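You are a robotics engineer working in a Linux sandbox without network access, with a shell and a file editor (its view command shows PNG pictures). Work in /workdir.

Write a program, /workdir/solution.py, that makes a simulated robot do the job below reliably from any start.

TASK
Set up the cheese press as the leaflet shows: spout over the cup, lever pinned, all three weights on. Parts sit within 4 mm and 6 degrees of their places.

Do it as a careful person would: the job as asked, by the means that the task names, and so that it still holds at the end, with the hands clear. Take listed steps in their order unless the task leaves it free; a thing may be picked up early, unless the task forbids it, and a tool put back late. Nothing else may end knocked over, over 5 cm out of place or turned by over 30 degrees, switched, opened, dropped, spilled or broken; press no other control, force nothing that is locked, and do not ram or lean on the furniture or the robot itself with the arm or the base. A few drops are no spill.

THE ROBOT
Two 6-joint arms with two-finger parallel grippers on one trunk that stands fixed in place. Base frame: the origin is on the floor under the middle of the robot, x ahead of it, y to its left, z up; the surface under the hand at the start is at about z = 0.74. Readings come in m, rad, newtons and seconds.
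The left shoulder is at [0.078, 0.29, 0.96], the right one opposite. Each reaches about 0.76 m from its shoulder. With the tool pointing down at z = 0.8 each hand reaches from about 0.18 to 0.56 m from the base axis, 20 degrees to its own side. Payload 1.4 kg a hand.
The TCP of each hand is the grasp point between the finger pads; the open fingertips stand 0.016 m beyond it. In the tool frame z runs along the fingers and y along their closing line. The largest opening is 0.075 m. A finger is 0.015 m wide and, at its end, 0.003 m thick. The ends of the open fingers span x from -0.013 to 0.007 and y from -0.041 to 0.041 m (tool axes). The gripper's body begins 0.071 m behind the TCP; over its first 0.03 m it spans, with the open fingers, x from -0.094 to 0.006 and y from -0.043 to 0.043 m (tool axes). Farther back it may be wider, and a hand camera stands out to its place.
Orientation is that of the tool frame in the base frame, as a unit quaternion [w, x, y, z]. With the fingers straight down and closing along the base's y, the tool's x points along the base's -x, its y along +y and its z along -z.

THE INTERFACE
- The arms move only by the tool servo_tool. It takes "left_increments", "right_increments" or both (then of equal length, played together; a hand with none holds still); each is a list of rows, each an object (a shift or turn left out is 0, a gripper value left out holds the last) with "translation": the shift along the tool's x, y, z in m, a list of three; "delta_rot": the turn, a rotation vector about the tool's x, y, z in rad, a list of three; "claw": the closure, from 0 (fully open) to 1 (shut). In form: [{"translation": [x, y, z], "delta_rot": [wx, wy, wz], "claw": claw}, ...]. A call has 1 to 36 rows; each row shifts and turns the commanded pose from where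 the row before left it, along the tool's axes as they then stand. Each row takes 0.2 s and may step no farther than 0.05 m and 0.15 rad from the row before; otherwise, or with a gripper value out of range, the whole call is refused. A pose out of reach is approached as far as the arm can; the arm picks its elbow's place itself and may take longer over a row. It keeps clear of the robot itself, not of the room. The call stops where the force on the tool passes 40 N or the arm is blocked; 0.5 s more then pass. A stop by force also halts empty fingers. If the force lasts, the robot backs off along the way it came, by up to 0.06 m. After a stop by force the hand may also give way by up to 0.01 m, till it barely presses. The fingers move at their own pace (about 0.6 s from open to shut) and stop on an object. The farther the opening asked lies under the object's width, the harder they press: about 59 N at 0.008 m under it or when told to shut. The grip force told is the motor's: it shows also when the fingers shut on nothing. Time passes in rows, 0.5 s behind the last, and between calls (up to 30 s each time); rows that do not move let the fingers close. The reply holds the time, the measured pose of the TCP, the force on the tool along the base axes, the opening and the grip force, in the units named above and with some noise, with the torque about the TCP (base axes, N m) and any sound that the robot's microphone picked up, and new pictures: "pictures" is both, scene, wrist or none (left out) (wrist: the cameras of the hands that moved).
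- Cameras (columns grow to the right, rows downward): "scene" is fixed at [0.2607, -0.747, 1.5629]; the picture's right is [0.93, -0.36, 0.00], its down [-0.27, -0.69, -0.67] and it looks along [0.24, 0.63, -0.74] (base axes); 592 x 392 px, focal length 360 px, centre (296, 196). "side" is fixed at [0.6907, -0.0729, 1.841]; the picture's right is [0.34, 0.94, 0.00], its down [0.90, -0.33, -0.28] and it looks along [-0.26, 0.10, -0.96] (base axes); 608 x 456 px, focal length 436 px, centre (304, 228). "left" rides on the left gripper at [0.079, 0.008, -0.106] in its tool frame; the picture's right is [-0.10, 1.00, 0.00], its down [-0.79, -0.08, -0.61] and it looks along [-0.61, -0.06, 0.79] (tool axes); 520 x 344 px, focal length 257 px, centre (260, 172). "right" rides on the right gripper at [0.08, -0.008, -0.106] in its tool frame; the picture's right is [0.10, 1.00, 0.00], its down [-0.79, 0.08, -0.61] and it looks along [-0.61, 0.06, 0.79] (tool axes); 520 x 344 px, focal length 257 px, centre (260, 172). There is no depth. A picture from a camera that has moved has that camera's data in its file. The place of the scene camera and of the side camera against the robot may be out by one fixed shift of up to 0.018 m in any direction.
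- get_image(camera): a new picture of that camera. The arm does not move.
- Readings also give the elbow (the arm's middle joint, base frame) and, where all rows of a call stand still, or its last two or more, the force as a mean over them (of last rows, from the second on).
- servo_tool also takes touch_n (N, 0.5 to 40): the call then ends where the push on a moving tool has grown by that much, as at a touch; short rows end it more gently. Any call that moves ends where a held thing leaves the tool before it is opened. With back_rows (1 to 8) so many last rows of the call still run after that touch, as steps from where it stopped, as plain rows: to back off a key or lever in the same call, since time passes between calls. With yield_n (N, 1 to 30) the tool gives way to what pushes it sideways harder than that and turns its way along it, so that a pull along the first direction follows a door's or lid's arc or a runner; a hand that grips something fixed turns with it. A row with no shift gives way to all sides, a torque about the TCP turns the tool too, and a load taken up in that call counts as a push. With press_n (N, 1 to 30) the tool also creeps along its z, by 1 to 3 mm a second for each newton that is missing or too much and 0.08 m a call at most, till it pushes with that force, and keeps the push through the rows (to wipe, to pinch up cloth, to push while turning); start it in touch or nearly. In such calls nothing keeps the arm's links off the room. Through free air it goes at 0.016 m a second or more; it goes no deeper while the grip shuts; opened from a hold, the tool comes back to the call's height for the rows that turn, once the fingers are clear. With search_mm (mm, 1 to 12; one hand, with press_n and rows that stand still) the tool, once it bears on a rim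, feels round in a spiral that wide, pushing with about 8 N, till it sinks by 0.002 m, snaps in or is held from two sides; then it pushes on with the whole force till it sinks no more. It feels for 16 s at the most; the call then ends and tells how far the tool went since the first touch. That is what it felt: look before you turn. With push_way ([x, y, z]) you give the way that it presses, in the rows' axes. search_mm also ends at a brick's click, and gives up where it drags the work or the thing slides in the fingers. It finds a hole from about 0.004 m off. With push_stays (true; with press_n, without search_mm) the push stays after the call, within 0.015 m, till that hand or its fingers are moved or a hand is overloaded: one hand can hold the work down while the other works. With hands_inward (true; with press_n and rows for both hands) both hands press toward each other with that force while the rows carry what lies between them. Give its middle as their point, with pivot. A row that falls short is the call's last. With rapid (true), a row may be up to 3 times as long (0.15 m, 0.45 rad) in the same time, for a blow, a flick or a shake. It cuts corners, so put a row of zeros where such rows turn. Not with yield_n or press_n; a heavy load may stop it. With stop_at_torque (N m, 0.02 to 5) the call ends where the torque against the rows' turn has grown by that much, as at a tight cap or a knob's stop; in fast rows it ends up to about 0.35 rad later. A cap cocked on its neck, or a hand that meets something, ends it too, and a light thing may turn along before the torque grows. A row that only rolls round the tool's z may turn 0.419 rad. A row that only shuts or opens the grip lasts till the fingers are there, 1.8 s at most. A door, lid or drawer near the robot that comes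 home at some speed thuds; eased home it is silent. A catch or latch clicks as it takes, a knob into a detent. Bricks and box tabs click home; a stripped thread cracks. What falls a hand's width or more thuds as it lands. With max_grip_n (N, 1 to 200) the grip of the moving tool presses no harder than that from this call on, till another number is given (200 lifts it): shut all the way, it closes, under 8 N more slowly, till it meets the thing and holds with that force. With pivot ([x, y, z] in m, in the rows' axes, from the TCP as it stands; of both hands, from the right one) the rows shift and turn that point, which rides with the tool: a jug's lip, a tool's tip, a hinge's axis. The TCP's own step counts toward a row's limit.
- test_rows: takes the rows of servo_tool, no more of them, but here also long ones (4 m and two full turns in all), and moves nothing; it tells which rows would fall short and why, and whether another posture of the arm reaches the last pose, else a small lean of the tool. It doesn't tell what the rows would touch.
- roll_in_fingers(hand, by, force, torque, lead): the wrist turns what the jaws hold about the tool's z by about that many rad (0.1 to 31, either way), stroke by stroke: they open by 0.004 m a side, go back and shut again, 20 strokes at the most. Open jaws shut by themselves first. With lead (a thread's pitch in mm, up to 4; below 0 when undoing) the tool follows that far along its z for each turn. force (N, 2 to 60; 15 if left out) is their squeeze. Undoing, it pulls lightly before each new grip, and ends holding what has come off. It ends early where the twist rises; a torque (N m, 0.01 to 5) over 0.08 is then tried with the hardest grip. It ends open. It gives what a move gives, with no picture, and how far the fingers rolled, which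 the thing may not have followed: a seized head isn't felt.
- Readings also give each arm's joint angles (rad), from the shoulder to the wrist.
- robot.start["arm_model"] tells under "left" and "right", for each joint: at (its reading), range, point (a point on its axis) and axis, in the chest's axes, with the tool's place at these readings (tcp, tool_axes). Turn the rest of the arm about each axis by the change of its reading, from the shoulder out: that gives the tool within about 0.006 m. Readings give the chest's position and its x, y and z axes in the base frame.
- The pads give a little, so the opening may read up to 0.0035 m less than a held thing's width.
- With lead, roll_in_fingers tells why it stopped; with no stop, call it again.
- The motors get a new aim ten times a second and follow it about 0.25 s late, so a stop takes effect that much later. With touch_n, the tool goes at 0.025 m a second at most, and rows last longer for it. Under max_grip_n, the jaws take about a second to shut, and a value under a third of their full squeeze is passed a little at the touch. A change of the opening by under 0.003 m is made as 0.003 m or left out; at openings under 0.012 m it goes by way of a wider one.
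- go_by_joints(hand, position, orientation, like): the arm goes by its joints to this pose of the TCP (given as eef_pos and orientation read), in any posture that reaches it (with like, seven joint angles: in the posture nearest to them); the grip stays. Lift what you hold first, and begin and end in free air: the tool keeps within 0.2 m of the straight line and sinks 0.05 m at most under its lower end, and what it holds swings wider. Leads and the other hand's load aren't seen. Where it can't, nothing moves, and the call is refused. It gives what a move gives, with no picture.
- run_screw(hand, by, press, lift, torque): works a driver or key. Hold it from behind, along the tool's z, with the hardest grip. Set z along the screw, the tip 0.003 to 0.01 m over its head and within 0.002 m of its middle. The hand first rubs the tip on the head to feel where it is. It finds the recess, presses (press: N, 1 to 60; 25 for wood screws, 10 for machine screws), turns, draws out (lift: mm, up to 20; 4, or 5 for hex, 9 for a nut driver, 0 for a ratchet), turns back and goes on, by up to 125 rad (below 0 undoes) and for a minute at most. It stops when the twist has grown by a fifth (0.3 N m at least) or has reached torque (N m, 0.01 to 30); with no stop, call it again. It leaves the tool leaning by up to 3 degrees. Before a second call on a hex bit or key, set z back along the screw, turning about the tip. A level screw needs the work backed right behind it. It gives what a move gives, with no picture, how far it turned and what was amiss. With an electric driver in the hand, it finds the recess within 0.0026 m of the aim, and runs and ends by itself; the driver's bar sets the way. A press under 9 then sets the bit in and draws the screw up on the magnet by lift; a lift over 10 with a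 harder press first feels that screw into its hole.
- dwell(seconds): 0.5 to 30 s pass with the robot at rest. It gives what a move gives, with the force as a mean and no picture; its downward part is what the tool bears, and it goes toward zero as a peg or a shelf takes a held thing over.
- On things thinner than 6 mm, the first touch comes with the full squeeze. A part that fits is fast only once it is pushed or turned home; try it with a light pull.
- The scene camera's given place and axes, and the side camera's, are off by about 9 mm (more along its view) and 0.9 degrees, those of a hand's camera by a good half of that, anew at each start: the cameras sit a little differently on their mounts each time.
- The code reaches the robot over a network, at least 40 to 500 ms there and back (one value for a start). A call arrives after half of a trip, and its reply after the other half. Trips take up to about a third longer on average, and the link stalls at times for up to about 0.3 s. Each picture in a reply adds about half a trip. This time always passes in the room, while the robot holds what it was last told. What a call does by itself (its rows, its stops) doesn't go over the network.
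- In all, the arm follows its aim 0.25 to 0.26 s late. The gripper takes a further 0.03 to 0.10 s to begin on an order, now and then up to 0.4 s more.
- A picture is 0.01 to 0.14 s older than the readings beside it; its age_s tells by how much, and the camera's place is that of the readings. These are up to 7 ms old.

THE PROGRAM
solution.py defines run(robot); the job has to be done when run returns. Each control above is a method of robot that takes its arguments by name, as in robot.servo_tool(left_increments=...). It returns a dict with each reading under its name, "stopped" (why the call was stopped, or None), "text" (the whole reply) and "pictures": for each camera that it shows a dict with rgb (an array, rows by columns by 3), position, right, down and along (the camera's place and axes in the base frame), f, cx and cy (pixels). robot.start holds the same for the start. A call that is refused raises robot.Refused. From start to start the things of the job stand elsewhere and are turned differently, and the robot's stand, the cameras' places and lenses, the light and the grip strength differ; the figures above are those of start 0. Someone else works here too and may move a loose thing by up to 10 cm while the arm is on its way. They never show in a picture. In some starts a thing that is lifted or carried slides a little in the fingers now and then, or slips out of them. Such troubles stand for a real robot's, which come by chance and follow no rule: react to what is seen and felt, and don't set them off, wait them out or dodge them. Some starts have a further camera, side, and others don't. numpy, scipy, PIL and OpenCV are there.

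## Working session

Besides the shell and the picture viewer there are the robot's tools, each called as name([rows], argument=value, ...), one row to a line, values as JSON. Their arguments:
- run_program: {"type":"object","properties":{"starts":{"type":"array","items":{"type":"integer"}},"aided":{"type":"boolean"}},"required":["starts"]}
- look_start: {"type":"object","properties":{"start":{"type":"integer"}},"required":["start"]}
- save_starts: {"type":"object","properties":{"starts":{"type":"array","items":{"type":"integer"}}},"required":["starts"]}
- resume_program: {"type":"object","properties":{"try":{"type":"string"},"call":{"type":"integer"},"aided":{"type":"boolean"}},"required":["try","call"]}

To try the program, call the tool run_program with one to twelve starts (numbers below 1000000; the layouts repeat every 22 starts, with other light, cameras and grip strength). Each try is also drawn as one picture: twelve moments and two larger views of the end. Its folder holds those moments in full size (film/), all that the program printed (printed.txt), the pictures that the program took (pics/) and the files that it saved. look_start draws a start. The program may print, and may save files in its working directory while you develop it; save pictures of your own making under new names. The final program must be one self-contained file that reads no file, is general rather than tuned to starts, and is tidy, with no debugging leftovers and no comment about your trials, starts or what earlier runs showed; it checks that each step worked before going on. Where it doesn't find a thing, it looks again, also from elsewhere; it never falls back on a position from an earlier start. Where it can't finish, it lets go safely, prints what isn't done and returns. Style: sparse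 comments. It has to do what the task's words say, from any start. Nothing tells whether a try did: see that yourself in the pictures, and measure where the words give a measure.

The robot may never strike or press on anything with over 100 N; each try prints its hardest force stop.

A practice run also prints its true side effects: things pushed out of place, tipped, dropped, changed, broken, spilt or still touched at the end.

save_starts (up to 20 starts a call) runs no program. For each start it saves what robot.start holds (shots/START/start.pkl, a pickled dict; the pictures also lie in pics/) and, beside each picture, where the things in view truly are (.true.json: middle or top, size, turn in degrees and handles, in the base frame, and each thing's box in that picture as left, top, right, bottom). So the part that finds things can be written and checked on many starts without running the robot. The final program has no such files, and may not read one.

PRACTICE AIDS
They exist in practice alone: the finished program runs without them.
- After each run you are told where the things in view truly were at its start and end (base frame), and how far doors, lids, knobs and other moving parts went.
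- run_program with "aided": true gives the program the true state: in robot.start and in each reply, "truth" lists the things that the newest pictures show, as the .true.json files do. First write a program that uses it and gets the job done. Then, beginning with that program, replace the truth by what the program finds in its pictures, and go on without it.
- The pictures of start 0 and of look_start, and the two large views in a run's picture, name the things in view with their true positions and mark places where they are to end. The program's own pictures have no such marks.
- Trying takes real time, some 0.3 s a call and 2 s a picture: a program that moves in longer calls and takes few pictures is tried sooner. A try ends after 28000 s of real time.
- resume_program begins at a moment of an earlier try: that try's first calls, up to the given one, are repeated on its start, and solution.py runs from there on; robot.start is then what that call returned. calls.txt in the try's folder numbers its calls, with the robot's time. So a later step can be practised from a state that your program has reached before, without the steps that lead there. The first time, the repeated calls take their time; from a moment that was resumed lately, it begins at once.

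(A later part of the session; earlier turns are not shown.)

```bash
cd /workdir && cat src/a_geometry.py src/b_shapes.py
```

```text
"""Assembles the cheese press with two arms, guided by the hand cameras."""
import itertools
import math

import cv2
import numpy as np
from scipy.ndimage import distance_transform_edt
from scipy.spatial import ConvexHull
from scipy.spatial.transform import Rotation

MM = 1e-3
DEG = math.pi / 180
TABLE = 0.74
UP = np.array([0.0, 0.0, 1.0])
EYE = np.eye(4)
norm = np.linalg.norm


class Trouble(Exception):
    """A step did not work out."""


# ---------------------------------------------------------------- geometry

def rot(axis, angle):
    """Poses that turn about a coordinate axis; angle may be an array."""
    angle = np.asarray(angle, float)
    T = np.zeros(angle.shape + (4, 4))
    a, b = (axis + 1) % 3, (axis + 2) % 3
    T[..., axis, axis] = T[..., 3, 3] = 1
    T[..., a, a] = T[..., b, b] = np.cos(angle)
    T[..., b, a] = np.sin(angle)
    T[..., a, b] = -T[..., b, a]
    return T


def pose(p=(0, 0, 0), R=None):
    p = np.asarray(p, float)
    R = np.eye(3) if R is None else R
    T = np.zeros(np.broadcast_shapes(p.shape[:-1], R.shape[:-2]) + (4, 4))
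    T[..., :3, :3], T[..., :3, 3], T[..., 3, 3] = R, p, 1
    return T


def shift(x=0.0, y=0.0, z=0.0):
    return pose((x * MM, y * MM, z * MM))


def inv(T):
    R = np.swapaxes(T[..., :3, :3], -1, -2)
    return pose(-(R @ T[..., :3, 3:])[..., 0], R)


def apply(T, P):
    if T.ndim == 2:
        return P @ T[:3, :3].T + T[:3, 3]
    return P @ np.swapaxes(T[..., :3, :3], -1, -2) + T[..., None, :3, 3]


def nudge(twist):
    twist = np.asarray(twist, float)
    return pose(twist[..., :3], Rotation.from_rotvec(twist[..., 3:].copy()).as_matrix())


def twist_of(T):
    return np.concatenate([T[..., :3, 3], Rotation.from_matrix(T[..., :3, :3].copy()).as_rotvec()], -1)


def turn_of(T):
    return np.arccos(np.clip((T[..., 0, 0] + T[..., 1, 1] + T[..., 2, 2] - 1) / 2, -1, 1))


def skew(v):
    K = np.zeros(np.shape(v)[:-1] + (3, 3))
    K[..., 0, 1], K[..., 0, 2], K[..., 1, 2] = -v[..., 2], v[..., 1], -v[..., 0]
    return K - np.swapaxes(K, -1, -2)


def adjoint(T):
    A = np.zeros((6, 6))
    A[:3, :3] = A[3:, 3:] = T[:3, :3]
    A[:3, 3:] = skew(T[:3, 3]) @ T[:3, :3]
    return A


def unit(v):
    return v / (norm(v, axis=-1, keepdims=True) + 1e-12)


def grid(*axes):
    return np.stack(np.meshgrid(*axes, indexing='ij'), -1).reshape(-1, len(axes)).astype(float)


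def between(A, B, n):
    """Poses on the straight way from A to B, without A."""
    return A @ nudge(np.outer(np.arange(1, n + 1) / n, twist_of(inv(A) @ B)))


# -------------------------------------------------------------- kinematics

HALF = math.pi / 2
LOW = np.array([-2.583, -1.536, 0.24, -1.536, 0.035, -2.059])
HIGH = np.array([3.019, 2.059, 3.054, 1.536, 3.107, 2.059])
UPPER, FORE, BEND, DROP = 0.264, math.hypot(0.245, 0.06), math.atan2(0.245, 0.06), 0.074
DOWN = rot(1, math.pi)
FLANGE = DOWN @ shift(44, 0, 166.3)


def heading(yaw, pitch, roll=0.0):
    """A tool pointing down, pitched forward and yawed, then rolled about its fingers; in degrees."""
    return rot(2, yaw * DEG) @ rot(1, -pitch * DEG) @ DOWN @ rot(2, roll * DEG)


def chain(side, q):
    """The six link frames and the tool frame."""
    q = np.moveaxis(np.asarray(q, float), -1, 0)
    steps = [(shift(60, -300 * side, 960), rot(2, side * q[0])), (shift(20), rot(1, q[1])),
             (shift(z=264), rot(1, q[2] - HALF)), (shift(245, 0, 60), rot(1, q[3] - HALF)),
             (shift(z=-74), rot(0, -side * (q[4] - HALF))), (EYE, rot(2, -side * q[5]))]
    frames, T = [], EYE
    for offset, turn in steps:
        T = T @ offset @ turn
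        frames.append(T)
    return frames + [T @ FLANGE]


def joints_for(side, T):
    """Inverse kinematics; NaN where the pose is too far away."""
    W = T @ inv(FLANGE)
    w = W[..., :3, 3] - [0.06, -0.3 * side, 0.96]
    azimuth = np.arctan2(w[..., 1], w[..., 0])
    M = rot(2, -azimuth)[..., :3, :3] @ W[..., :3, :3]
    sway = np.arcsin(np.clip(-M[..., 1, 2], -1, 1))
    pitch = np.arctan2(M[..., 0, 2], M[..., 2, 2])
    roll = np.arctan2(M[..., 1, 0], M[..., 1, 1])
    r = np.hypot(w[..., 0], w[..., 1]) - 0.02 + DROP * np.sin(pitch)
    z = w[..., 2] + DROP * np.cos(pitch)
    k = (r * r + z * z - UPPER ** 2 - FORE ** 2) / (2 * UPPER * FORE)
    k = np.where(np.abs(k) < 1, k, np.nan)
    fold = np.arccos(k)
    shoulder = np.arctan2(r, z) - np.arctan2(FORE * np.sin(fold), UPPER + FORE * k)
    elbow = fold - BEND + HALF
    return np.stack([side * azimuth, shoulder, elbow, pitch - shoulder - elbow + math.pi,
                     HALF - side * sway, -side * roll], -1)


def jacobian(side, frames):
    """Twist of the tool, in its own frame, for each joint."""
    J = np.zeros((6, 6))
    back = inv(frames[6])
    for j, (axis, sign) in enumerate(zip((2, 1, 1, 1, 0, 2), (side, 1, 1, 1, -side, -side))):
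        J[:, j] = sign * adjoint(back @ frames[j])[:, 3 + axis]
    return J


def slack(q):
    """Distance from the nearest joint limit, the stretched elbow or the wrist's singularity."""
    room = np.minimum(q - LOW, HIGH - q) - [0, 0, 0.1, 0, 0.2, 0]
    return np.nan_to_num(room.min(-1), nan=-1.0)


# ------------------------------------------------------------ shapes, in mm

GREEN, PALE, RED, BRASS, BLACK, WHITE, BLUE, DARK, HIDDEN = range(9)
STEP = 2.5 * MM
ALONG_Y = rot(0, -HALF)


def stations(a, b):
    n = max(2, int(norm(b - a) / STEP))
    return a + np.outer((np.arange(n) + 0.5) / n, b - a)


def edge_rows(P, *vectors):
    """Edge samples: point, tangent and the normals of the two faces that meet there."""
    return np.stack(np.broadcast_arrays(P, *vectors), 1)


class Solid:
    cuts = ()

    def minus(self, *cuts):
        self.cuts = cuts
        for cut in cuts:
            self.rows = np.r_[self.rows, cut.rows]
            cut.open_to(self.corners)
        return self

    def distance(self, P):
        return np.maximum.reduce([self.depth(P)] + [-cut.depth(P) for cut in self.cuts])

    def outline(self, eye):
        return []


class Block(Solid):
    """The convex hull of some corners."""

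    def __init__(self, corners, tint=None):
        self.corners, self.tint = np.asarray(corners, float) * MM, tint
        planes = ConvexHull(self.corners).equations
        planes = planes[np.unique(planes.round(6) + 0.0, axis=0, return_index=True)[1]]
        self.normals, self.offsets = planes[:, :3], planes[:, 3]
        on, rows = np.abs(self.corners @ self.normals.T + self.offsets) < 1e-6, []
        for a, b in itertools.combinations(range(len(planes)), 2):
            ends = self.corners[on[:, a] & on[:, b]]
            if len(ends) > 1:
                rows.append(edge_rows(stations(ends[0], ends[-1]), unit(ends[-1] - ends[0]), *self.normals[[a, b]]))
        self.rows = np.concatenate(rows)

    def open_to(self, corners):
        self.offsets = self.offsets - ((corners @ self.normals.T + self.offsets).max(0) < 1e-6)

    def depth(self, P):
        return (self.normals @ P.T + self.offsets[:, None]).max(0)

    def span(self, P, D, grow):
        rate = self.normals @ D.T
        rate[np.abs(rate) < 1e-9] = 1e-9
        t = (grow - self.offsets[:, None] - self.normals @ P.T) / rate
        return np.where(rate < 0, t, -9).max(0), np.where(rate > 0, t, 9).min(0)


class Round(Solid):
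    """A convex solid of revolution with the profile [(radius, height), ...]."""

    def __init__(self, profile, tint=None, at=EYE):
        self.profile, self.tint, self.at, self.back = np.array(profile, float) * MM, tint, at, inv(at)
        run = unit(np.diff(self.profile, axis=0))
        self.normals = np.r_[[[0, -1]], np.c_[run[:, 1], -run[:, 0]], [[0, 1]]]
        self.offsets = -(self.normals * np.r_[self.profile[:1], self.profile]).sum(1)
        widest, rows = self.profile[:, 0].max(), []
        self.corners = apply(at, grid((-widest, widest), (-widest, widest), self.profile[[0, -1], 1]))
        for (r, z), below, above in zip(self.profile, self.normals, self.normals[1:]):
            out = rot(2, np.linspace(0, 2 * math.pi, max(14, int(6.3 * r / STEP)), endpoint=False))[:, :3, 0]
            rows.append(edge_rows(r * out + z * UP, np.cross(UP, out),
                                  below[0] * out + below[1] * UP, above[0] * out + above[1] * UP))
        self.rows = self.placed(np.concatenate(rows))

    def placed(self, rows):
        rows = rows @ self.at[:3, :3].T
        rows[:, 0] += self.at[:3, 3]
        return rows

    def open_to(self, corners):
        z = apply(self.back, corners)[:, 2]
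        self.offsets[0] -= z.min() > self.offsets[0] - 1e-6
        self.offsets[-1] -= z.max() < 1e-6 - self.offsets[-1]

    def depth(self, P):
        Q = apply(self.back, P)
        return (self.normals @ [np.hypot(Q[:, 0], Q[:, 1]), Q[:, 2]] + self.offsets[:, None]).max(0)

    def span(self, P, D, grow):
        Q, D = apply(self.back, P), D @ self.at[:3, :3]
        radius = (self.profile[:, 0].max() if self.tint is None else self.profile[:, 0].min()) + grow
        a = (D[:, :2] ** 2).sum(1) + 1e-12
        b = (Q[:, :2] * D[:, :2]).sum(1)
        square = b * b - a * ((Q[:, :2] ** 2).sum(1) - radius ** 2)
        root = np.sqrt(np.maximum(square, 0))
        rise = np.where(np.abs(D[:, 2]) < 1e-9, 1e-9, D[:, 2])
        u, v = (self.offsets[0] - grow - Q[:, 2]) / rise, (grow - self.offsets[-1] - Q[:, 2]) / rise
        return (np.where(square > 0, np.maximum((-b - root) / a, np.minimum(u, v)), 9),
                np.minimum((root - b) / a, np.maximum(u, v)))

    def outline(self, eye):
        e = apply(self.back, eye)
        for (r0, z0), (r1, z1), (nr, nz) in zip(self.profile, self.profile[1:], self.normals[1:]):
            cos = (nr * r0 + nz * (z0 - e[2])) / (nr * math.hypot(e[0], e[1]) + 1e-9)
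            if abs(cos) < 1 and z1 - z0 > 2.5 * MM:
                for angle in math.atan2(e[1], e[0]) + np.array([-1, 1]) * math.acos(cos):
                    out = np.array([math.cos(angle), math.sin(angle), 0])
                    a, b, n = r0 * out + z0 * UP, r1 * out + z1 * UP, nr * out + nz * UP
                    yield self.placed(edge_rows(stations(a, b), unit(b - a), n, n))


def extent(v):
    return (-v, v) if np.isscalar(v) else v


def box(x, y, z, tint=None, bevel=0.0):
    x, y, z = extent(x), extent(y), extent(z)
    if not bevel:
        return Block(grid(x, y, z), tint)
    top = grid((x[0] + bevel, x[1] - bevel), (y[0] + bevel, y[1] - bevel), z[1:])
    return Block(np.r_[grid(x, y, (z[0], z[1] - bevel)), top], tint)


def rod(radius, z, tint=None, at=EYE, bevel=(0, 0)):
    (z0, z1), (b0, b1) = extent(z), bevel
    sides = [(radius, z0 + b0), (radius, z1 - b1)]
    return Round([(radius - b0, z0)] * bool(b0) + sides + [(radius - b1, z1)] * bool(b1), tint, at)


def scatter(P, n):
    """Picks points so that each is as far as can be from those before it."""
    order, gaps = [0], norm(P - P[0], axis=1)
    for _ in range(n - 1):
        order.append(gaps.argmax())
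        gaps = np.minimum(gaps, norm(P - P[order[-1]], axis=1))
    return P[order]


class Shape:
    """A union of solids, with its edges and with points in and around it."""

    def __init__(self, *solids):
        self.solids = solids
        corners = np.concatenate([s.corners for s in solids])
        self.low, self.high = corners.min(0), corners.max(0)
        self.middle, self.radius = (self.low + self.high) / 2, norm(self.high - self.low) / 2
        self.find_edges()
        P = np.random.default_rng(0).uniform(self.low - 8 * MM, self.high + 8 * MM, (30000, 3))
        d = self.distance(P)
        self.centre = P[d < 0].mean(0)
        self.skin = scatter(P[(d < -0.3 * MM) & (d > -3 * MM)][:1500], 300)
        self.tints = np.array([s.tint for s in solids])[np.argmin([s.distance(self.skin) for s in solids], 0)]
        self.halo = scatter(P[(d > 4.5 * MM) & (d < 8 * MM)][:1500], 150)
        P = np.r_[self.edges[self.convex, 0], self.skin]
        self.probes = P[np.unique(np.round(P / max(5 * MM, self.radius / 14)), axis=0, return_index=True)[1]]

    def distance(self, P):
        return np.minimum.reduce([s.distance(P) for s in self.solids])

    def find_edges(self):
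        E = np.concatenate([s.rows for s in self.solids])
        E = E[np.sort(np.unique(np.round(E[:, 0] / 2e-4 + 0.123), axis=0, return_index=True)[1])]
        signs = grid((-1, 1), (-1, 1))
        around = E[:, :1] + 5e-5 * signs @ np.linalg.pinv(E[:, 2:]).transpose(0, 2, 1)
        inside = (self.distance(around.reshape(-1, 3)) < 0).reshape(-1, 4)
        convex, concave = inside.sum(1) == 1, inside.sum(1) == 3
        E[:, 2:] *= np.where(convex[:, None], -signs[inside.argmax(1)], signs[inside.argmin(1)])[:, :, None]
        self.edges, self.convex = E[convex | concave], convex[convex | concave]
        self.sharp = (self.edges[:, 2] * self.edges[:, 3]).sum(1) < 0.5

    def hides(self, P, eye, grow=-0.2 * MM):
        """Whether the shape stands between each point and the eye."""
        length = norm(eye - P, axis=1)
        D = (eye - P) / length[:, None]
        hidden = np.zeros(len(P), bool)
        for solid in self.solids:
            enter, leave = solid.span(P, D, grow)
            enter, leave = np.maximum(enter, 1.0 * MM), np.minimum(leave, length)
            hit = leave > enter
            for cut in solid.cuts if hit.any() else ():
                a, b = cut.span(P, D, 0.2 * MM)
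                hit &= (a > enter) | (b < leave)
            hidden |= hit
        return hidden

    def features(self, eye):
        """Edge samples that face the eye: rows, how much each counts, and which are on the outline."""
        facing = (self.edges[:, 2:] * unit(eye - self.edges[:, :1])).sum(2)
        rim = self.convex & (facing[:, 0] * facing[:, 1] < 0)
        use = rim | self.sharp & (facing.min(1) > 0.12)
        weight = np.where(rim, 1.0, np.where(self.convex, 0.6, 0.25))
        rows = np.concatenate([self.edges[use]] + [r for s in self.solids for r in s.outline(eye)])
        more = len(rows) - use.sum()
        return rows, np.r_[weight[use], np.ones(more)], np.r_[rim[use], np.ones(more, bool)]


def fork(x, floor, top, tint, hole=None):
    prongs = [box((x - 11, x + 11), y, (floor, top), tint, bevel=2) for y in ((-17, -7.5), (7.5, 17))]
    return [p.minus(rod(4.4, y, at=shift(x, 0, hole) @ ALONG_Y)) if hole else p
            for p, y in zip(prongs, ((-17, -7.5), (7.5, 17)))]


def studs(offset, radius, z, tint):
    return [rod(radius, z, tint, shift(x, y), (0, 1.5)) for x, y in grid((-offset, offset), (-offset, offset))]


def make_shapes():
    hexagon = [(10.3 * math.sin(a), y, 10.3 * math.cos(a)) for a in np.arange(6) * 60 * DEG for y in (-33, -8.7)]
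    return {
        'base': Shape(
            box(135, 80, (18, 47.6), PALE).minus(box((78.25, 101.75), 17.7, (24, 47.6))),
            box((-107, -73), 23, (47.6, 139.7), PALE), box((-101, -79), 17, (139.7, 166), PALE),
            *fork(-90, 166, 208, PALE, hole=187), *studs(46.2, 4, (47.6, 54.6), BRASS),
            box((-129.5, -94.5), 85, (0, 18), RED), box((94.5, 129.5), 85, (0, 18), RED),
            box(36, (-148, -70), (0, 5.5), RED),
            rod(31.5, (5.5, 9.7), BRASS, shift(0, -113)).minus(rod(27.3, (5.5, 9.7), at=shift(0, -113)))),
        'cup': Shape(Round([(25, 0), (27, 33.7)], BLUE).minus(Round([(23.3, 5), (25, 33.7)]))),
        'pan': Shape(
            rod(60.3, (0, 19.1), WHITE).minus(rod(58, (2.9, 19.1))),
            box(10, (-100.3, -59), (2, 11), WHITE).minus(box(8.5, (-100.3, -59), (3.5, 11))),
            *studs(34.2, 3, (2.9, 9), WHITE)),
        'mold': Shape(rod(44.3, (0, 58.8), WHITE).minus(rod(41.3, (35.4, 58.8)))),
        'follower': Shape(rod(38.1, (0, 11.8), RED), rod(15.9, (11.8, 33.2), RED)),
        'post': Shape(box(11, 17, (0, 23), PALE), box(17, 23, (23, 114.5), PALE),
                      box(11, 17, (114.5, 146.4), PALE), *fork(0, 146.4, 182, PALE)),
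        'bar': Shape(box(118, 26, (0, 18), PALE).minus(
            box(10.7, 10.7, (0, 18)), box((-101.8, -78.2), 17.9, (0, 18)), box((78.2, 101.8), 17.9, (0, 18)))),
        'plunger': Shape(box(10, 10, (0, 44), RED), box(11, 17, (44, 53.7), RED), *fork(0, 53.7, 80, RED)),
        'lever': Shape(box(163, 7, (0, 20), RED).minus(
            rod(4.4, 7, at=shift(-146, 0, 10) @ ALONG_Y), rod(4.5, (0, 20), at=shift(145)))),
        'pin': Shape(Block(hexagon, BRASS), rod(3.8, (-8.7, 33), BRASS, ALONG_Y, (0, 1.5))),
        'spindle': Shape(rod(3.8, (0, 19), BRASS), rod(20, (19, 22), BRASS), rod(4.3, (22, 80), BRASS, bevel=(0, 1.5))),
        'weight': Shape(rod(26, (0, 15), BLACK, bevel=(1, 1)).minus(rod(6, (0, 15)))),
        'rack': Shape(box(96, 33, (0, 25), DARK).minus(
            box((-80, -55), 18, (2, 25)), box((-17, 6), 11.5, (2, 25)), rod(4.5, (2, 25), at=shift(62)))),
        'leaflet': Shape(Block([(x, y + t, z) for x in (-210, 210) for y, z in ((0, 0), (151, 264)) for t in (0, 4)], WHITE)),
    }


SHAPES = make_shapes()
SHAPES['leaflet'].halo = np.random.default_rng(0).uniform((-0.22, -0.03, 0.001), (0.22, -0.004, 0.002), (300, 3))
```

```bash
cd /workdir && cat src/c_world.py src/d_body.py
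```

```text
# ----------------------------- one Kalman filter over both arms and all things

def spread(mm, degrees):
    return np.diag(np.r_[np.broadcast_to(mm, 3) * MM, np.broadcast_to(degrees, 3) * DEG] ** 2)


class Frame:
    """A pose that rides on a parent frame; six states hold its error."""

    def __init__(self, world, local, cov, parent=None):
        self.world, self.local, self.parent = world, local, parent
        self.slot = world.reserve(cov)
        world.frames.append(self)

    @property
    def pose(self):
        return self.parent.pose @ self.local if self.parent else self.local

    def sway(self):
        """Twist of this frame for each state of the filter."""
        J = adjoint(inv(self.local)) @ self.parent.sway() if self.parent else np.zeros((6, len(self.world.cov)))
        J[:, self.slot] += np.eye(6)
        return J

    def sway_against(self, other):
        return self.sway() - adjoint(inv(self.pose) @ other.pose) @ other.sway() if other else self.sway()

    def doubt(self, other=None):
        J = self.sway_against(other)
        return J @ self.world.cov @ J.T

    def correct(self, step):
        self.local = self.local @ nudge(step[self.slot])

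    def remap(self, J):
        F = np.eye(J.shape[1])
        F[self.slot] = J
        self.world.cov = F @ self.world.cov @ F.T

    def loosen(self, cov, axes=None):
        """Allows for a motion, given along the axes of another pose."""
        if axes is not None:
            A = adjoint(inv(self.pose) @ axes)
            cov = A @ cov @ A.T
        self.world.cov[self.slot, self.slot] += cov

    def attach(self, parent):
        self.remap(self.sway_against(parent))
        self.local, self.parent = inv(parent.pose) @ self.pose if parent else self.pose, parent

    def reset(self, local, cov, parent=None):
        self.world.cov[self.slot] = self.world.cov[:, self.slot] = 0
        self.world.cov[self.slot, self.slot] = cov
        self.local, self.parent = local, parent


class Thing(Frame):
    def __init__(self, world, name, kind):
        super().__init__(world, EYE, spread(1, 1))
        self.name, self.kind, self.shape = name, kind, SHAPES[kind]
        self.known = self.fitted = False

    @property
    def middle(self):
        return apply(self.pose, self.shape.middle)

    def upright_axes(self):
        return pose(self.middle)


LINK_MASSES = [(1, (0, 0, 0.13), 1.3), (2, (0.12, 0, 0.055), 1.0), (3, (0.02, 0, -0.05), 0.85), (6, (-0.04, 0, -0.1), 0.6)]
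PLAYING, PLAY = [0, 4], np.array([0.14, 0.09]) * DEG
DRIFT = spread(0.85, 0.14)


class Arm(Frame):
    """The true tool frame: joint offsets, backlash, sag, a shifted and leaning foot, and a drifting rest."""

    def __init__(self, world, name, start):
        super().__init__(world, EYE, DRIFT)
        self.name, self.side = name, 1 if name == 'right' else -1
        self.play, self.held, self.q = np.zeros(2), None, None
        frames = chain(self.side, np.delete(start[name + '_joint angles'], 2))
        self.foot, self.rest = pose(frames[0][:3, 3]), self.torques(frames)
        self.errors = np.r_[np.zeros(6), PLAY * 0.75, 0.8e-3, 0.4e-3, 4e-3, 0, 0, 0, 0, -0.5 * DEG, 0]
        L = np.diag(np.r_[np.array([0.5, 0.6, 0.9, 3.8, 2.2, 3.8]) * DEG, PLAY / 3, 0.4e-3, 1.2e-3, 3e-3,
                          [6 * MM] * 3, 0.3 * DEG, 0.5 * DEG, 0])
        L[11:14, :6] = -frames[6][:3, :3] @ jacobian(self.side, frames)[:3] @ L[:6, :6]
        self.error_slot = world.reserve(L @ L.T)
        self.read(start)
        self.aim, self.opening, self.bias = self.q.copy(), self.width, np.zeros(6)
        picture = start['pictures'][name]
        axes = Rotation.from_matrix(np.c_[picture['right'], picture['down'], picture['along']]).as_matrix()
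        mount = inv(chain(self.side, self.q)[6]) @ pose(picture['position'], axes)
        self.camera = Frame(world, mount, spread((3.5, 3.5, 6.5), 0.35), self)
        self.lens = picture['f'], np.array([picture['cx'], picture['cy']]) - 0.5, np.array(picture['rgb'].shape[1::-1])
        logs = np.log(cv2.blur(picture['rgb'], (7, 7))[::4, ::4].reshape(-1, 3) + 4.0)
        green = logs[:, 1] - np.maximum(logs[:, 0], logs[:, 2] + 0.1)
        self.table = np.median(logs[green > np.percentile(green, 85)], 0).astype(np.float32)

    def read(self, reply, passed=()):
        q = np.delete(reply[self.name + '_joint angles'], 2)
        frames = chain(self.side, q)
        w, x, y, z = reply[self.name + '_orientation']
        told = pose(reply[self.name + '_eef_pos'], Rotation.from_quat([x, y, z, w]).as_matrix())
        trust = np.array([3.5] * 3 + [0.7] * 3)
        J = jacobian(self.side, frames) * trust[:, None]
        q = q + np.linalg.solve(J.T @ J + np.eye(6), J.T @ (trust * twist_of(inv(frames[6]) @ told)))
        if self.q is not None:
            self.travel([np.where(np.abs(p - q) > 0.012, p, np.nan) for p in passed] + [q])
        self.q, self.width = q, reply[self.name + '_width']
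        self.force = np.array(reply[self.name + '_contact_force'])
        self.refresh()

    def travel(self, path):
        last, length = self.q, 0.0
        for q in path:
            q = np.where(np.isnan(q), last, q)
            self.play = np.clip(self.play - (q - last)[PLAYING] / PLAY, -1, 1)
            last, length = q, length + norm(q - last)
        keep = math.exp(-length / 1.5)
        self.local = nudge(keep * twist_of(self.local))
        self.world.cov[self.slot] *= keep
        self.world.cov[:, self.slot] *= keep
        self.loosen((1 - keep ** 2) * DRIFT + spread(0.12, 0.03))

    def torques(self, frames, own=True):
        """Gravity's torque on the three joints that bear it."""
        masses = LINK_MASSES * own + [(6, (0, 0, 0), MASS[self.held.kind] if self.held else 0)]
        return np.stack([sum(9.81 * mass * np.cross(frames[j][..., :3, 1], UP)[..., None, :] @ (
            frames[link][..., :3, :] @ np.r_[at, 1] - frames[j][..., :3, 3])[..., None]
            for link, at, mass in masses if link >= j)[..., 0, 0] for j in (1, 2, 3)], -1)

    def refresh(self):
        self.gains = np.eye(6, 11)
        self.gains[PLAYING, [6, 7]] = self.play
        self.gains[[1, 2, 3], [8, 9, 10]] = self.torques(chain(self.side, self.q)) - self.rest
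        self.offset = self.gains @ self.errors[:11]
        self.lean = self.foot @ nudge(self.errors[11:]) @ inv(self.foot)
        self.links = self.frames(self.q)
        self.tool = self.links[6] @ self.local

    def frames(self, q):
        return [self.lean @ T for T in chain(self.side, q + self.offset)]

    def solve(self, T):
        """Joint readings at which the tool truly stands at T."""
        return joints_for(self.side, inv(self.lean) @ T @ inv(self.local)) - self.offset

    @property
    def pose(self):
        return self.tool

    def sway(self):
        J = super().sway()
        J[:, self.error_slot] = np.c_[jacobian(self.side, self.links) @ self.gains, adjoint(inv(self.tool) @ self.foot)]
        return J

    def correct(self, step):
        super().correct(step)
        self.errors = self.errors + step[self.error_slot]
        self.refresh()


MASS = {'cup': 0.04, 'pan': 0.08, 'mold': 0.15, 'follower': 0.05, 'post': 0.12, 'bar': 0.06, 'plunger': 0.03,
        'lever': 0.06, 'pin': 0.03, 'spindle': 0.04, 'weight': 0.2}
NAMES = ['base', 'leaflet', 'rack', 'cup', 'pan', 'mold', 'follower', 'post', 'bar', 'plunger', 'lever', 'pin', 'spindle',
         'weight 1', 'weight 2', 'weight 3']


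class World:
    def __init__(self, start):
        self.cov, self.frames = np.zeros((0, 0)), []
        self.left, self.right = self.arms = [Arm(self, name, start) for name in ('left', 'right')]
        self.things = {name: Thing(self, name, name.split()[0]) for name in NAMES}
        self.base = self.things['base']
        self.random, self.top = np.random.default_rng(0), None

    def reserve(self, cov):
        n = len(self.cov)
        self.cov = np.pad(self.cov, (0, len(cov)))
        self.cov[n:, n:] = cov
        return slice(n, len(self.cov))

    def known(self):
        return [thing for thing in self.things.values() if thing.known]

    def other(self, arm):
        return self.left if arm is self.right else self.right

    def learn(self, frame, other, information, gradient):
        """Takes in a measurement of the frame's twist against another frame, or against the room."""
        def relative():
            return inv(other.pose) @ frame.pose if other else frame.pose

        before, total = relative(), np.zeros(len(self.cov))
        for _ in range(4):
            J = frame.sway_against(other)
            across = self.cov @ J.T
            gain = across @ np.linalg.inv(np.eye(6) + information @ J @ across)
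            step = gain @ (gradient - information @ (twist_of(inv(before) @ relative()) - J @ total)) - total
            total += step
            for each in self.frames:
                each.correct(step)
            if np.abs(step).max() < 0.004:
                break
        self.cov = self.cov - gain @ information @ across.T
        self.cov = (self.cov + self.cov.T) / 2

    def assume(self, frame, other, T, cov):
        """Takes in that the frame stands at the pose T, as nearly as cov says in its own axes."""
        information = np.linalg.inv(cov)
        self.learn(frame, other, information, information @ twist_of(inv(frame.pose) @ T))


# ------------------------------------------- the robot's own room, as spheres

def beads(a, b, radius, n):
    return np.c_[np.linspace(a, b, n), np.full(n, radius)] * MM


FINGER = Shape(Block([(7, 0, 15), (-8, 0, 13.5), (7, 2, 14), (8, 6.3, -15), (8, 0, -15), (-28, 0, -15)], BLACK),
               Block([(8, 6.3, -15), (8, 0, -15), (-28, 0, -15), (9.5, 19.5, -51), (9.5, 19.5, -71), (9.5, 0, -71),
                      (-66, 0, -71), (-66, 19.5, -71)], BLACK), box((-94, 9), (-36, 20), (-95, -70), BLACK))
FINGER_OUTLINE = np.array([(-40, 0, -35), (-7.9, 0, 13.2), (5.2, 0, 14.7), (6.9, 2.1, 13.4), (8, 6.3, -15.1),
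                           (9.7, 19.5, -51.1)]) * MM
FINGER_BEADS = np.concatenate([beads((front - r, r, z), (back + r, r, z), r, n) for z, r, front, back, n in [
    (14.5, 1.5, 6, -11, 5), (10.5, 2, 7.5, -13, 5), (5.5, 2.5, 7.5, -14, 5), (0, 3, 7.5, -18, 5), (-6, 4, 8, -23, 5),
    (-13, 5, 8, -29, 5), (-22, 6.5, 9, -36, 5), (-32, 8, 9, -45, 5), (-44, 10.5, 10, -56, 4), (-58, 13, 10, -80, 5)]])
HAND_BEADS = np.concatenate([beads((-10, y, -86), (-78, y, -86), 21, 4) for y in (-28, 0, 28)] + [
    beads((-44, 0, -112), (-44, 0, -166), 42, 3), beads((10, 0, -122), (55, 0, -116), 15, 3),
    beads((82, -7, -109), (82, 7, -109), 19, 2)])
ARM_BEADS = [(1, beads((0, 0, 0), (0, 0, 264), 46, 6)), (2, beads((20, 0, 50), (245, 0, 60), 42, 6)),
             (3, beads((0, 0, -10), (35, 0, -74), 44, 3))]
SHELF = Shape(box((-110, 160), 435, (785, 880), DARK), rod(45, (0, 1700), DARK, shift(-40)))


def hand_beads(width):
    finger = FINGER_BEADS + [0, width / 2, 0, 0]
    return np.r_[finger, finger * [1, -1, 1, 1], HAND_BEADS]


def body_beads(frames, width):
    """Centres and radii of the spheres of a whole arm; those of the links come first."""
    groups = ARM_BEADS + [(6, hand_beads(width))]
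    return (np.concatenate([apply(frames[link], b[:, :3]) for link, b in groups], -2),
            np.concatenate([b[:, 3] for _, b in groups]))


def finger_poses(T, width):
    return [T @ np.diag([1.0, side, 1, 1]) @ pose((0, width / 2, 0)) for side in (1, -1)]
```

```bash
cd /workdir && cat src/e_vision.py
```

```text
# ------------------------------------------------------------------- vision

class Eye:
    """A hand camera at some pose, and what stands in its way."""

    def __init__(self, world, arm, tool, width):
        self.world, self.arm = world, arm
        self.f, self.centre, self.size = arm.lens
        self.pose = tool @ arm.camera.local
        self.fingers = finger_poses(tool, width)
        other = world.other(arm)
        self.beads = body_beads(other.links, other.width)

    def pixels(self, P):
        return self.centre + self.f * P[..., :2] / np.maximum(P[..., 2:], 1e-3)

    def rays(self, rows_columns):
        uv = rows_columns[:, ::-1]
        return np.c_[(uv - self.centre) / self.f, np.ones(len(uv))] @ self.pose[:3, :3].T

    def shows(self, P, screens):
        """Indices of the points that are in the picture and not behind anything."""
        C = apply(inv(self.pose), P)
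        uv, eye = self.pixels(C), self.pose[:3, 3]
        index = np.flatnonzero((C[:, 2] > 0.03) & (uv > 4).all(1) & (uv < self.size - 5).all(1))
        for shape, T, grow in screens:
            near = index[self.grazes(P[index], apply(T, shape.middle)[None], shape.radius)]
            if len(near):
                back = inv(T)
                index = np.setdiff1d(index, near[shape.hides(apply(back, P[near]), apply(back, eye), grow)], True)
        return index[~self.grazes(P[index], self.beads[0], self.beads[1] + 2 * MM)]

    def grazes(self, P, centres, radii):
        eye = self.pose[:3, 3]
        ray, off = P - eye, centres - eye
        length, along = (ray * ray).sum(1)[:, None], ray @ off.T
        t = np.clip(along / length, 0, 1)
        return ((off * off).sum(1) - 2 * t * along + t * t * length < radii ** 2).any(1)

    def screens(self, without=None):
        return ([(FINGER, T, 1.2 * MM) for T in self.fingers] + [(SHELF, EYE, 0.0)]
                + [(t.shape, t.pose, 0.3 * MM) for t in self.world.known() if t is not without])

    def sight(self, shape, T, screens, most=260):
        return Sight(self, shape, T, screens + [(shape, T, -0.2 * MM)], most)


class Sight:
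    """The edges of one shape that one camera should see."""

    def __init__(self, eye, shape, T, screens, most):
        self.eye, self.shape, self.T, self.screens = eye, shape, T, screens
        self.M = inv(eye.pose) @ T
        rows, weight, rim = shape.features(inv(self.M)[:3, 3])
        self.rows, self.weight, self.rim = rows, weight, rim
        stride = max(1, len(rows) // (3 * most))
        index = np.arange(0, len(rows), stride)
        index = index[eye.shows(apply(T, rows[index, 0]), screens)]
        if len(index) > most:
            stride *= len(index) / most
            index = index[np.linspace(0, len(index) - 1, most).astype(int)]
        self.rows, self.rim = rows[index], rim[index]
        self.length = np.minimum(self.project(np.zeros(6))[3] * stride, 12)
        self.weight = weight[index] * self.length

    def motion(self, P, z):
        """Pixels of points of the shape, and how they move with its twist."""
        M = self.M @ nudge(z)
        C = apply(M, P)
        D = np.zeros((len(P), 2, 3))
        D[:, 0, 0] = D[:, 1, 1] = 1
        D[:, :, 2] = -C[:, :2] / C[:, 2:]
        D = D * (self.eye.f / C[:, 2])[:, None, None] @ M[:3, :3]
        return self.eye.pixels(C), np.concatenate([D, -D @ skew(P)], 2)

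    def project(self, z):
        uv, J = self.motion(self.rows[:, 0], z)
        along = (J[:, :, :3] @ self.rows[:, 1, :, None])[..., 0]
        normal = unit(along[:, ::-1] * [-1, 1])
        out = (J[:, :, :3] @ self.rows[:, 2:].sum(1)[:, :, None])[..., 0]
        normal *= np.where((normal * out).sum(1) < 0, -1, 1)[:, None]
        return uv, normal, J, norm(along, axis=1) * STEP

    def rates(self, z):
        uv, normal, J, _ = self.project(z)
        return uv, normal, (normal[:, None] @ J)[:, 0]

    def skin(self):
        P, tints = self.shape.skin[:200], self.shape.tints[:200]
        index = self.eye.shows(apply(self.T, P), self.screens[:-1])
        return P[index], tints[index]


class View(Eye):
    """A picture that was taken."""

    def __init__(self, world, arm, picture):
        super().__init__(world, arm, arm.tool, arm.width)
        self.rgb = picture['rgb']
        self.image = cv2.GaussianBlur(self.rgb.astype(np.float32), (0, 0), 0.6)
        self.maps = self.painted = None

    def labels(self):
        """The tint of each pixel, judged against the table's."""
        if self.painted is None:
            r, g, b = np.moveaxis(np.log(self.image + 4) - self.arm.table, -1, 0)
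            red, blue = r - g, b - g
            grey, wood = (blue > 0.07) & (red < 0.32), (red > 0.6) | (red > 0.44) & (blue + 1.1 * red > 0.34)
            self.painted = np.select(
                [(red < 0.09) & (np.abs(blue + 0.03) < 0.15) & (g < 0.6), blue - red > 0.3, grey & (g < -0.12), grey,
                 blue + 1.1 * red < 0.05, (red > 0.32) & (g < -0.3), wood],
                [GREEN, BLUE, BLACK, WHITE, BRASS, DARK, RED], PALE).astype(np.uint8)
        return self.painted

    def edge_maps(self):
        """Edge strength in eight directions, at three degrees of blur."""
        if self.maps is None:
            gx, gy = (cv2.Sobel(self.image, cv2.CV_32F, *d) / 8 for d in ((1, 0), (0, 1)))
            xx, yy, xy = (np.einsum('ijk,ijk->ij', a, b) for a, b in ((gx, gx), (gy, gy), (gx, gy)))
            power = [np.sqrt(np.maximum(c * c * xx + s * s * yy + 2 * c * s * xy, 0))
                     for c, s in ((math.cos(a), math.sin(a)) for a in np.arange(8) * math.pi / 8)]
            strength = [np.clip((power[k] - 1.7 * power[k - 4] - 3) / 15, 0, 1) for k in range(8)]
            self.maps = {}
            for r in (1, 3, 6):
                disc = cv2.getStructuringElement(cv2.MORPH_ELLIPSE, (2 * r + 1,) * 2)
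                wide = [cv2.GaussianBlur(cv2.dilate(s, disc), (0, 0), 0.7 * r) for s in strength]
                maps = np.stack([m - 0.7 * cv2.blur(m, (41, 41)) for m in wide]).astype(np.float16)
                self.maps[r] = np.pad(maps, ((0, 0), (1, 1), (1, 1)), constant_values=0.1)
        return self.maps

    def nearest_edge(self, uv, normal, reach):
        """Offset of the likeliest edge along each normal, and how clear it is."""
        d = np.arange(-reach - 1.5, reach + 1.6, 0.5)
        profile = 0
        for side in (-1, 0, 1):
            X = ((uv + side * normal[:, ::-1] * [1, -1])[:, None] + d[:, None] * normal[:, None]).astype(np.float32)
            profile = profile + cv2.remap(self.image, X[..., 0], X[..., 1], cv2.INTER_LINEAR,
                                          borderMode=cv2.BORDER_REPLICATE) / 3
        G = norm(profile[:, 4:] - profile[:, :-4], axis=2) / 2
        d, middle = d[3:-3], G[:, 1:-1]
        peak = (middle >= G[:, :-2]) & (middle > G[:, 2:]) & (middle > 4.5)
        merit = peak * np.minimum(middle, 25) * np.exp(-(d / reach) ** 2)
        i, j = np.arange(len(uv)), merit.argmax(1)
        a, b, c = G[i, j], G[i, j + 1], G[i, j + 2]
        offset = d[j] + 0.25 * np.clip((a - c) / np.minimum(a - 2 * b + c, -1e-6), -1, 1)
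        return offset, (merit.max(1) > 0) * np.minimum(b / 14, 1)


def root(cov):
    values, vectors = np.linalg.eigh(cov)
    return vectors * np.sqrt(np.maximum(values, 0))


def anneal(sights, cov, random, tries=3000):
    """The twist within cov that lays the edges best onto those in the pictures."""
    L, total = root(cov), sum(s.weight.sum() for s in sights)
    picks = [random.choice(len(s.rows), max(1, int(160 * s.weight.sum() / total)), p=s.weight / s.weight.sum())
             for s in sights]

    def linear(x):
        for s, i in zip(sights, picks):
            uv, normal, J, _ = s.project(L @ x)
            way = np.round(np.arctan2(normal[i, 1], normal[i, 0]) * 8 / math.pi).astype(int) % 8
            yield s.eye, uv[i] - J[i] @ L @ x, way, J[i].reshape(-1, 6) @ L

    def score(X, blur):
        merit = -0.5 * (X * X).sum(1)
        for view, uv, way, J in parts:
            U = np.clip(uv + (X @ J.T).reshape(len(X), -1, 2) + 1.5, 0, view.size + 1).astype(int)
            merit += 0.6 * view.edge_maps()[blur][way, U[..., 1], U[..., 0]].sum(1, dtype=np.float32)
        return merit

    parts = list(linear(np.zeros(6)))
    J = np.concatenate([p[3] for p in parts])
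    _, gain, axes = np.linalg.svd(J / math.sqrt(len(J) / 2), full_matrices=False)
    X = 1.2 * random.standard_normal((int(tries * np.clip(gain[0] / 10, 0.2, 4)), 6))
    for blur, pixels, keep in ((6, 4, 150), (6, 3, 100), (3, 2, 60), (3, 1.5, 40), (1, 1, 20), (1, 0.6, 10)):
        if blur < 6 or gain[0] > 4:
            X = X[np.argsort(-score(X, blur))[:keep]]
            if gain[0] > 10 and blur == 3:
                parts = list(linear(X[0]))
            Y = np.repeat(X, 600 // keep, 0)
            X = np.r_[X, Y + (random.standard_normal(Y.shape) * np.minimum(pixels / (gain + 1e-9), 0.5)) @ axes]
    return L @ X[score(X, 1).argmax()]


EDGE_TRUST = 0.3


def align(sights, cov, z, mean=np.zeros(6)):
    """Refines a twist on the nearest edges; also gives its information and the share of edges found."""
    for reach in (3.5, 2.5, 2, 2):
        found = []
        for s in sights:
            uv, normal, A = s.rates(z)
            offset, clear = s.eye.nearest_edge(uv, normal, reach)
            found.append((A, offset + A @ z, clear * s.weight))
        A, target, weight = (np.concatenate(column) for column in zip(*found))
        for _ in range(3):
            miss = target - A @ z
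            W = EDGE_TRUST * weight / (1 + (miss / (0.4 * reach)) ** 2) ** 2
            information, gradient = A.T @ (A * W[:, None]), A.T @ (W * target)
            z = mean + cov @ np.linalg.solve(np.eye(6) + information @ cov, gradient - information @ mean)
    hits = weight * np.exp(-(target - A @ z) ** 2)
    return z, information, gradient, hits.sum() / sum(s.weight.sum() for s in sights)


def blur_of(sight, cov):
    """How far, in pixels, the edges may be from where they are expected."""
    A = sight.rates(np.zeros(6))[2]
    return math.sqrt(np.average(((A @ cov) * A).sum(1), weights=sight.weight))


def track(view, thing):
    """Updates the filter from one thing in one picture. True: found, False: not there, None: not in sight."""
    world, camera = view.world, view.arm.camera
    view.pose, view.fingers = camera.pose, finger_poses(view.arm.tool, view.arm.width)
    screens = view.screens(thing)
    sight = view.sight(thing.shape, thing.pose, screens)
    if sight.weight.sum() < 40:
        return None
    cov, z = thing.doubt(camera), np.zeros(6)
    if blur_of(sight, cov) > 1.3:
        z = anneal([sight], cov, world.random)
    z, information, gradient, share = align([sight], cov, z)
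    thing.share = share
    if share < 0.35:
        return False
    world.learn(thing, camera, information, gradient)
    return True



class Jaws:
    """The outline of the open fingers, as a shape."""

    def __init__(self, width):
        rows = np.concatenate([edge_rows(stations(a, b), unit(b - a), UP, UP)
                               for a, b in zip(FINGER_OUTLINE, FINGER_OUTLINE[1:])])
        rows[:, 0, 1] += width / 2
        self.rows = np.r_[rows, rows * [1, -1, 1]]

    def features(self, eye):
        return self.rows, np.full(len(self.rows), 0.7), np.ones(len(self.rows), bool)


def find_mount(view):
    """Learns from the fingers how the camera sits on the hand."""
    arm = view.arm
    sight = Sight(view, Jaws(arm.width), arm.tool, [], 260)
    cov = arm.doubt(arm.camera)
    z = anneal([sight], 2.5 * cov, view.world.random, 8000)
    z, information, gradient, share = align([sight], cov, z)
    if share > 0.6:
        view.world.learn(arm, arm.camera, information, gradient)
    return share > 0.6
```

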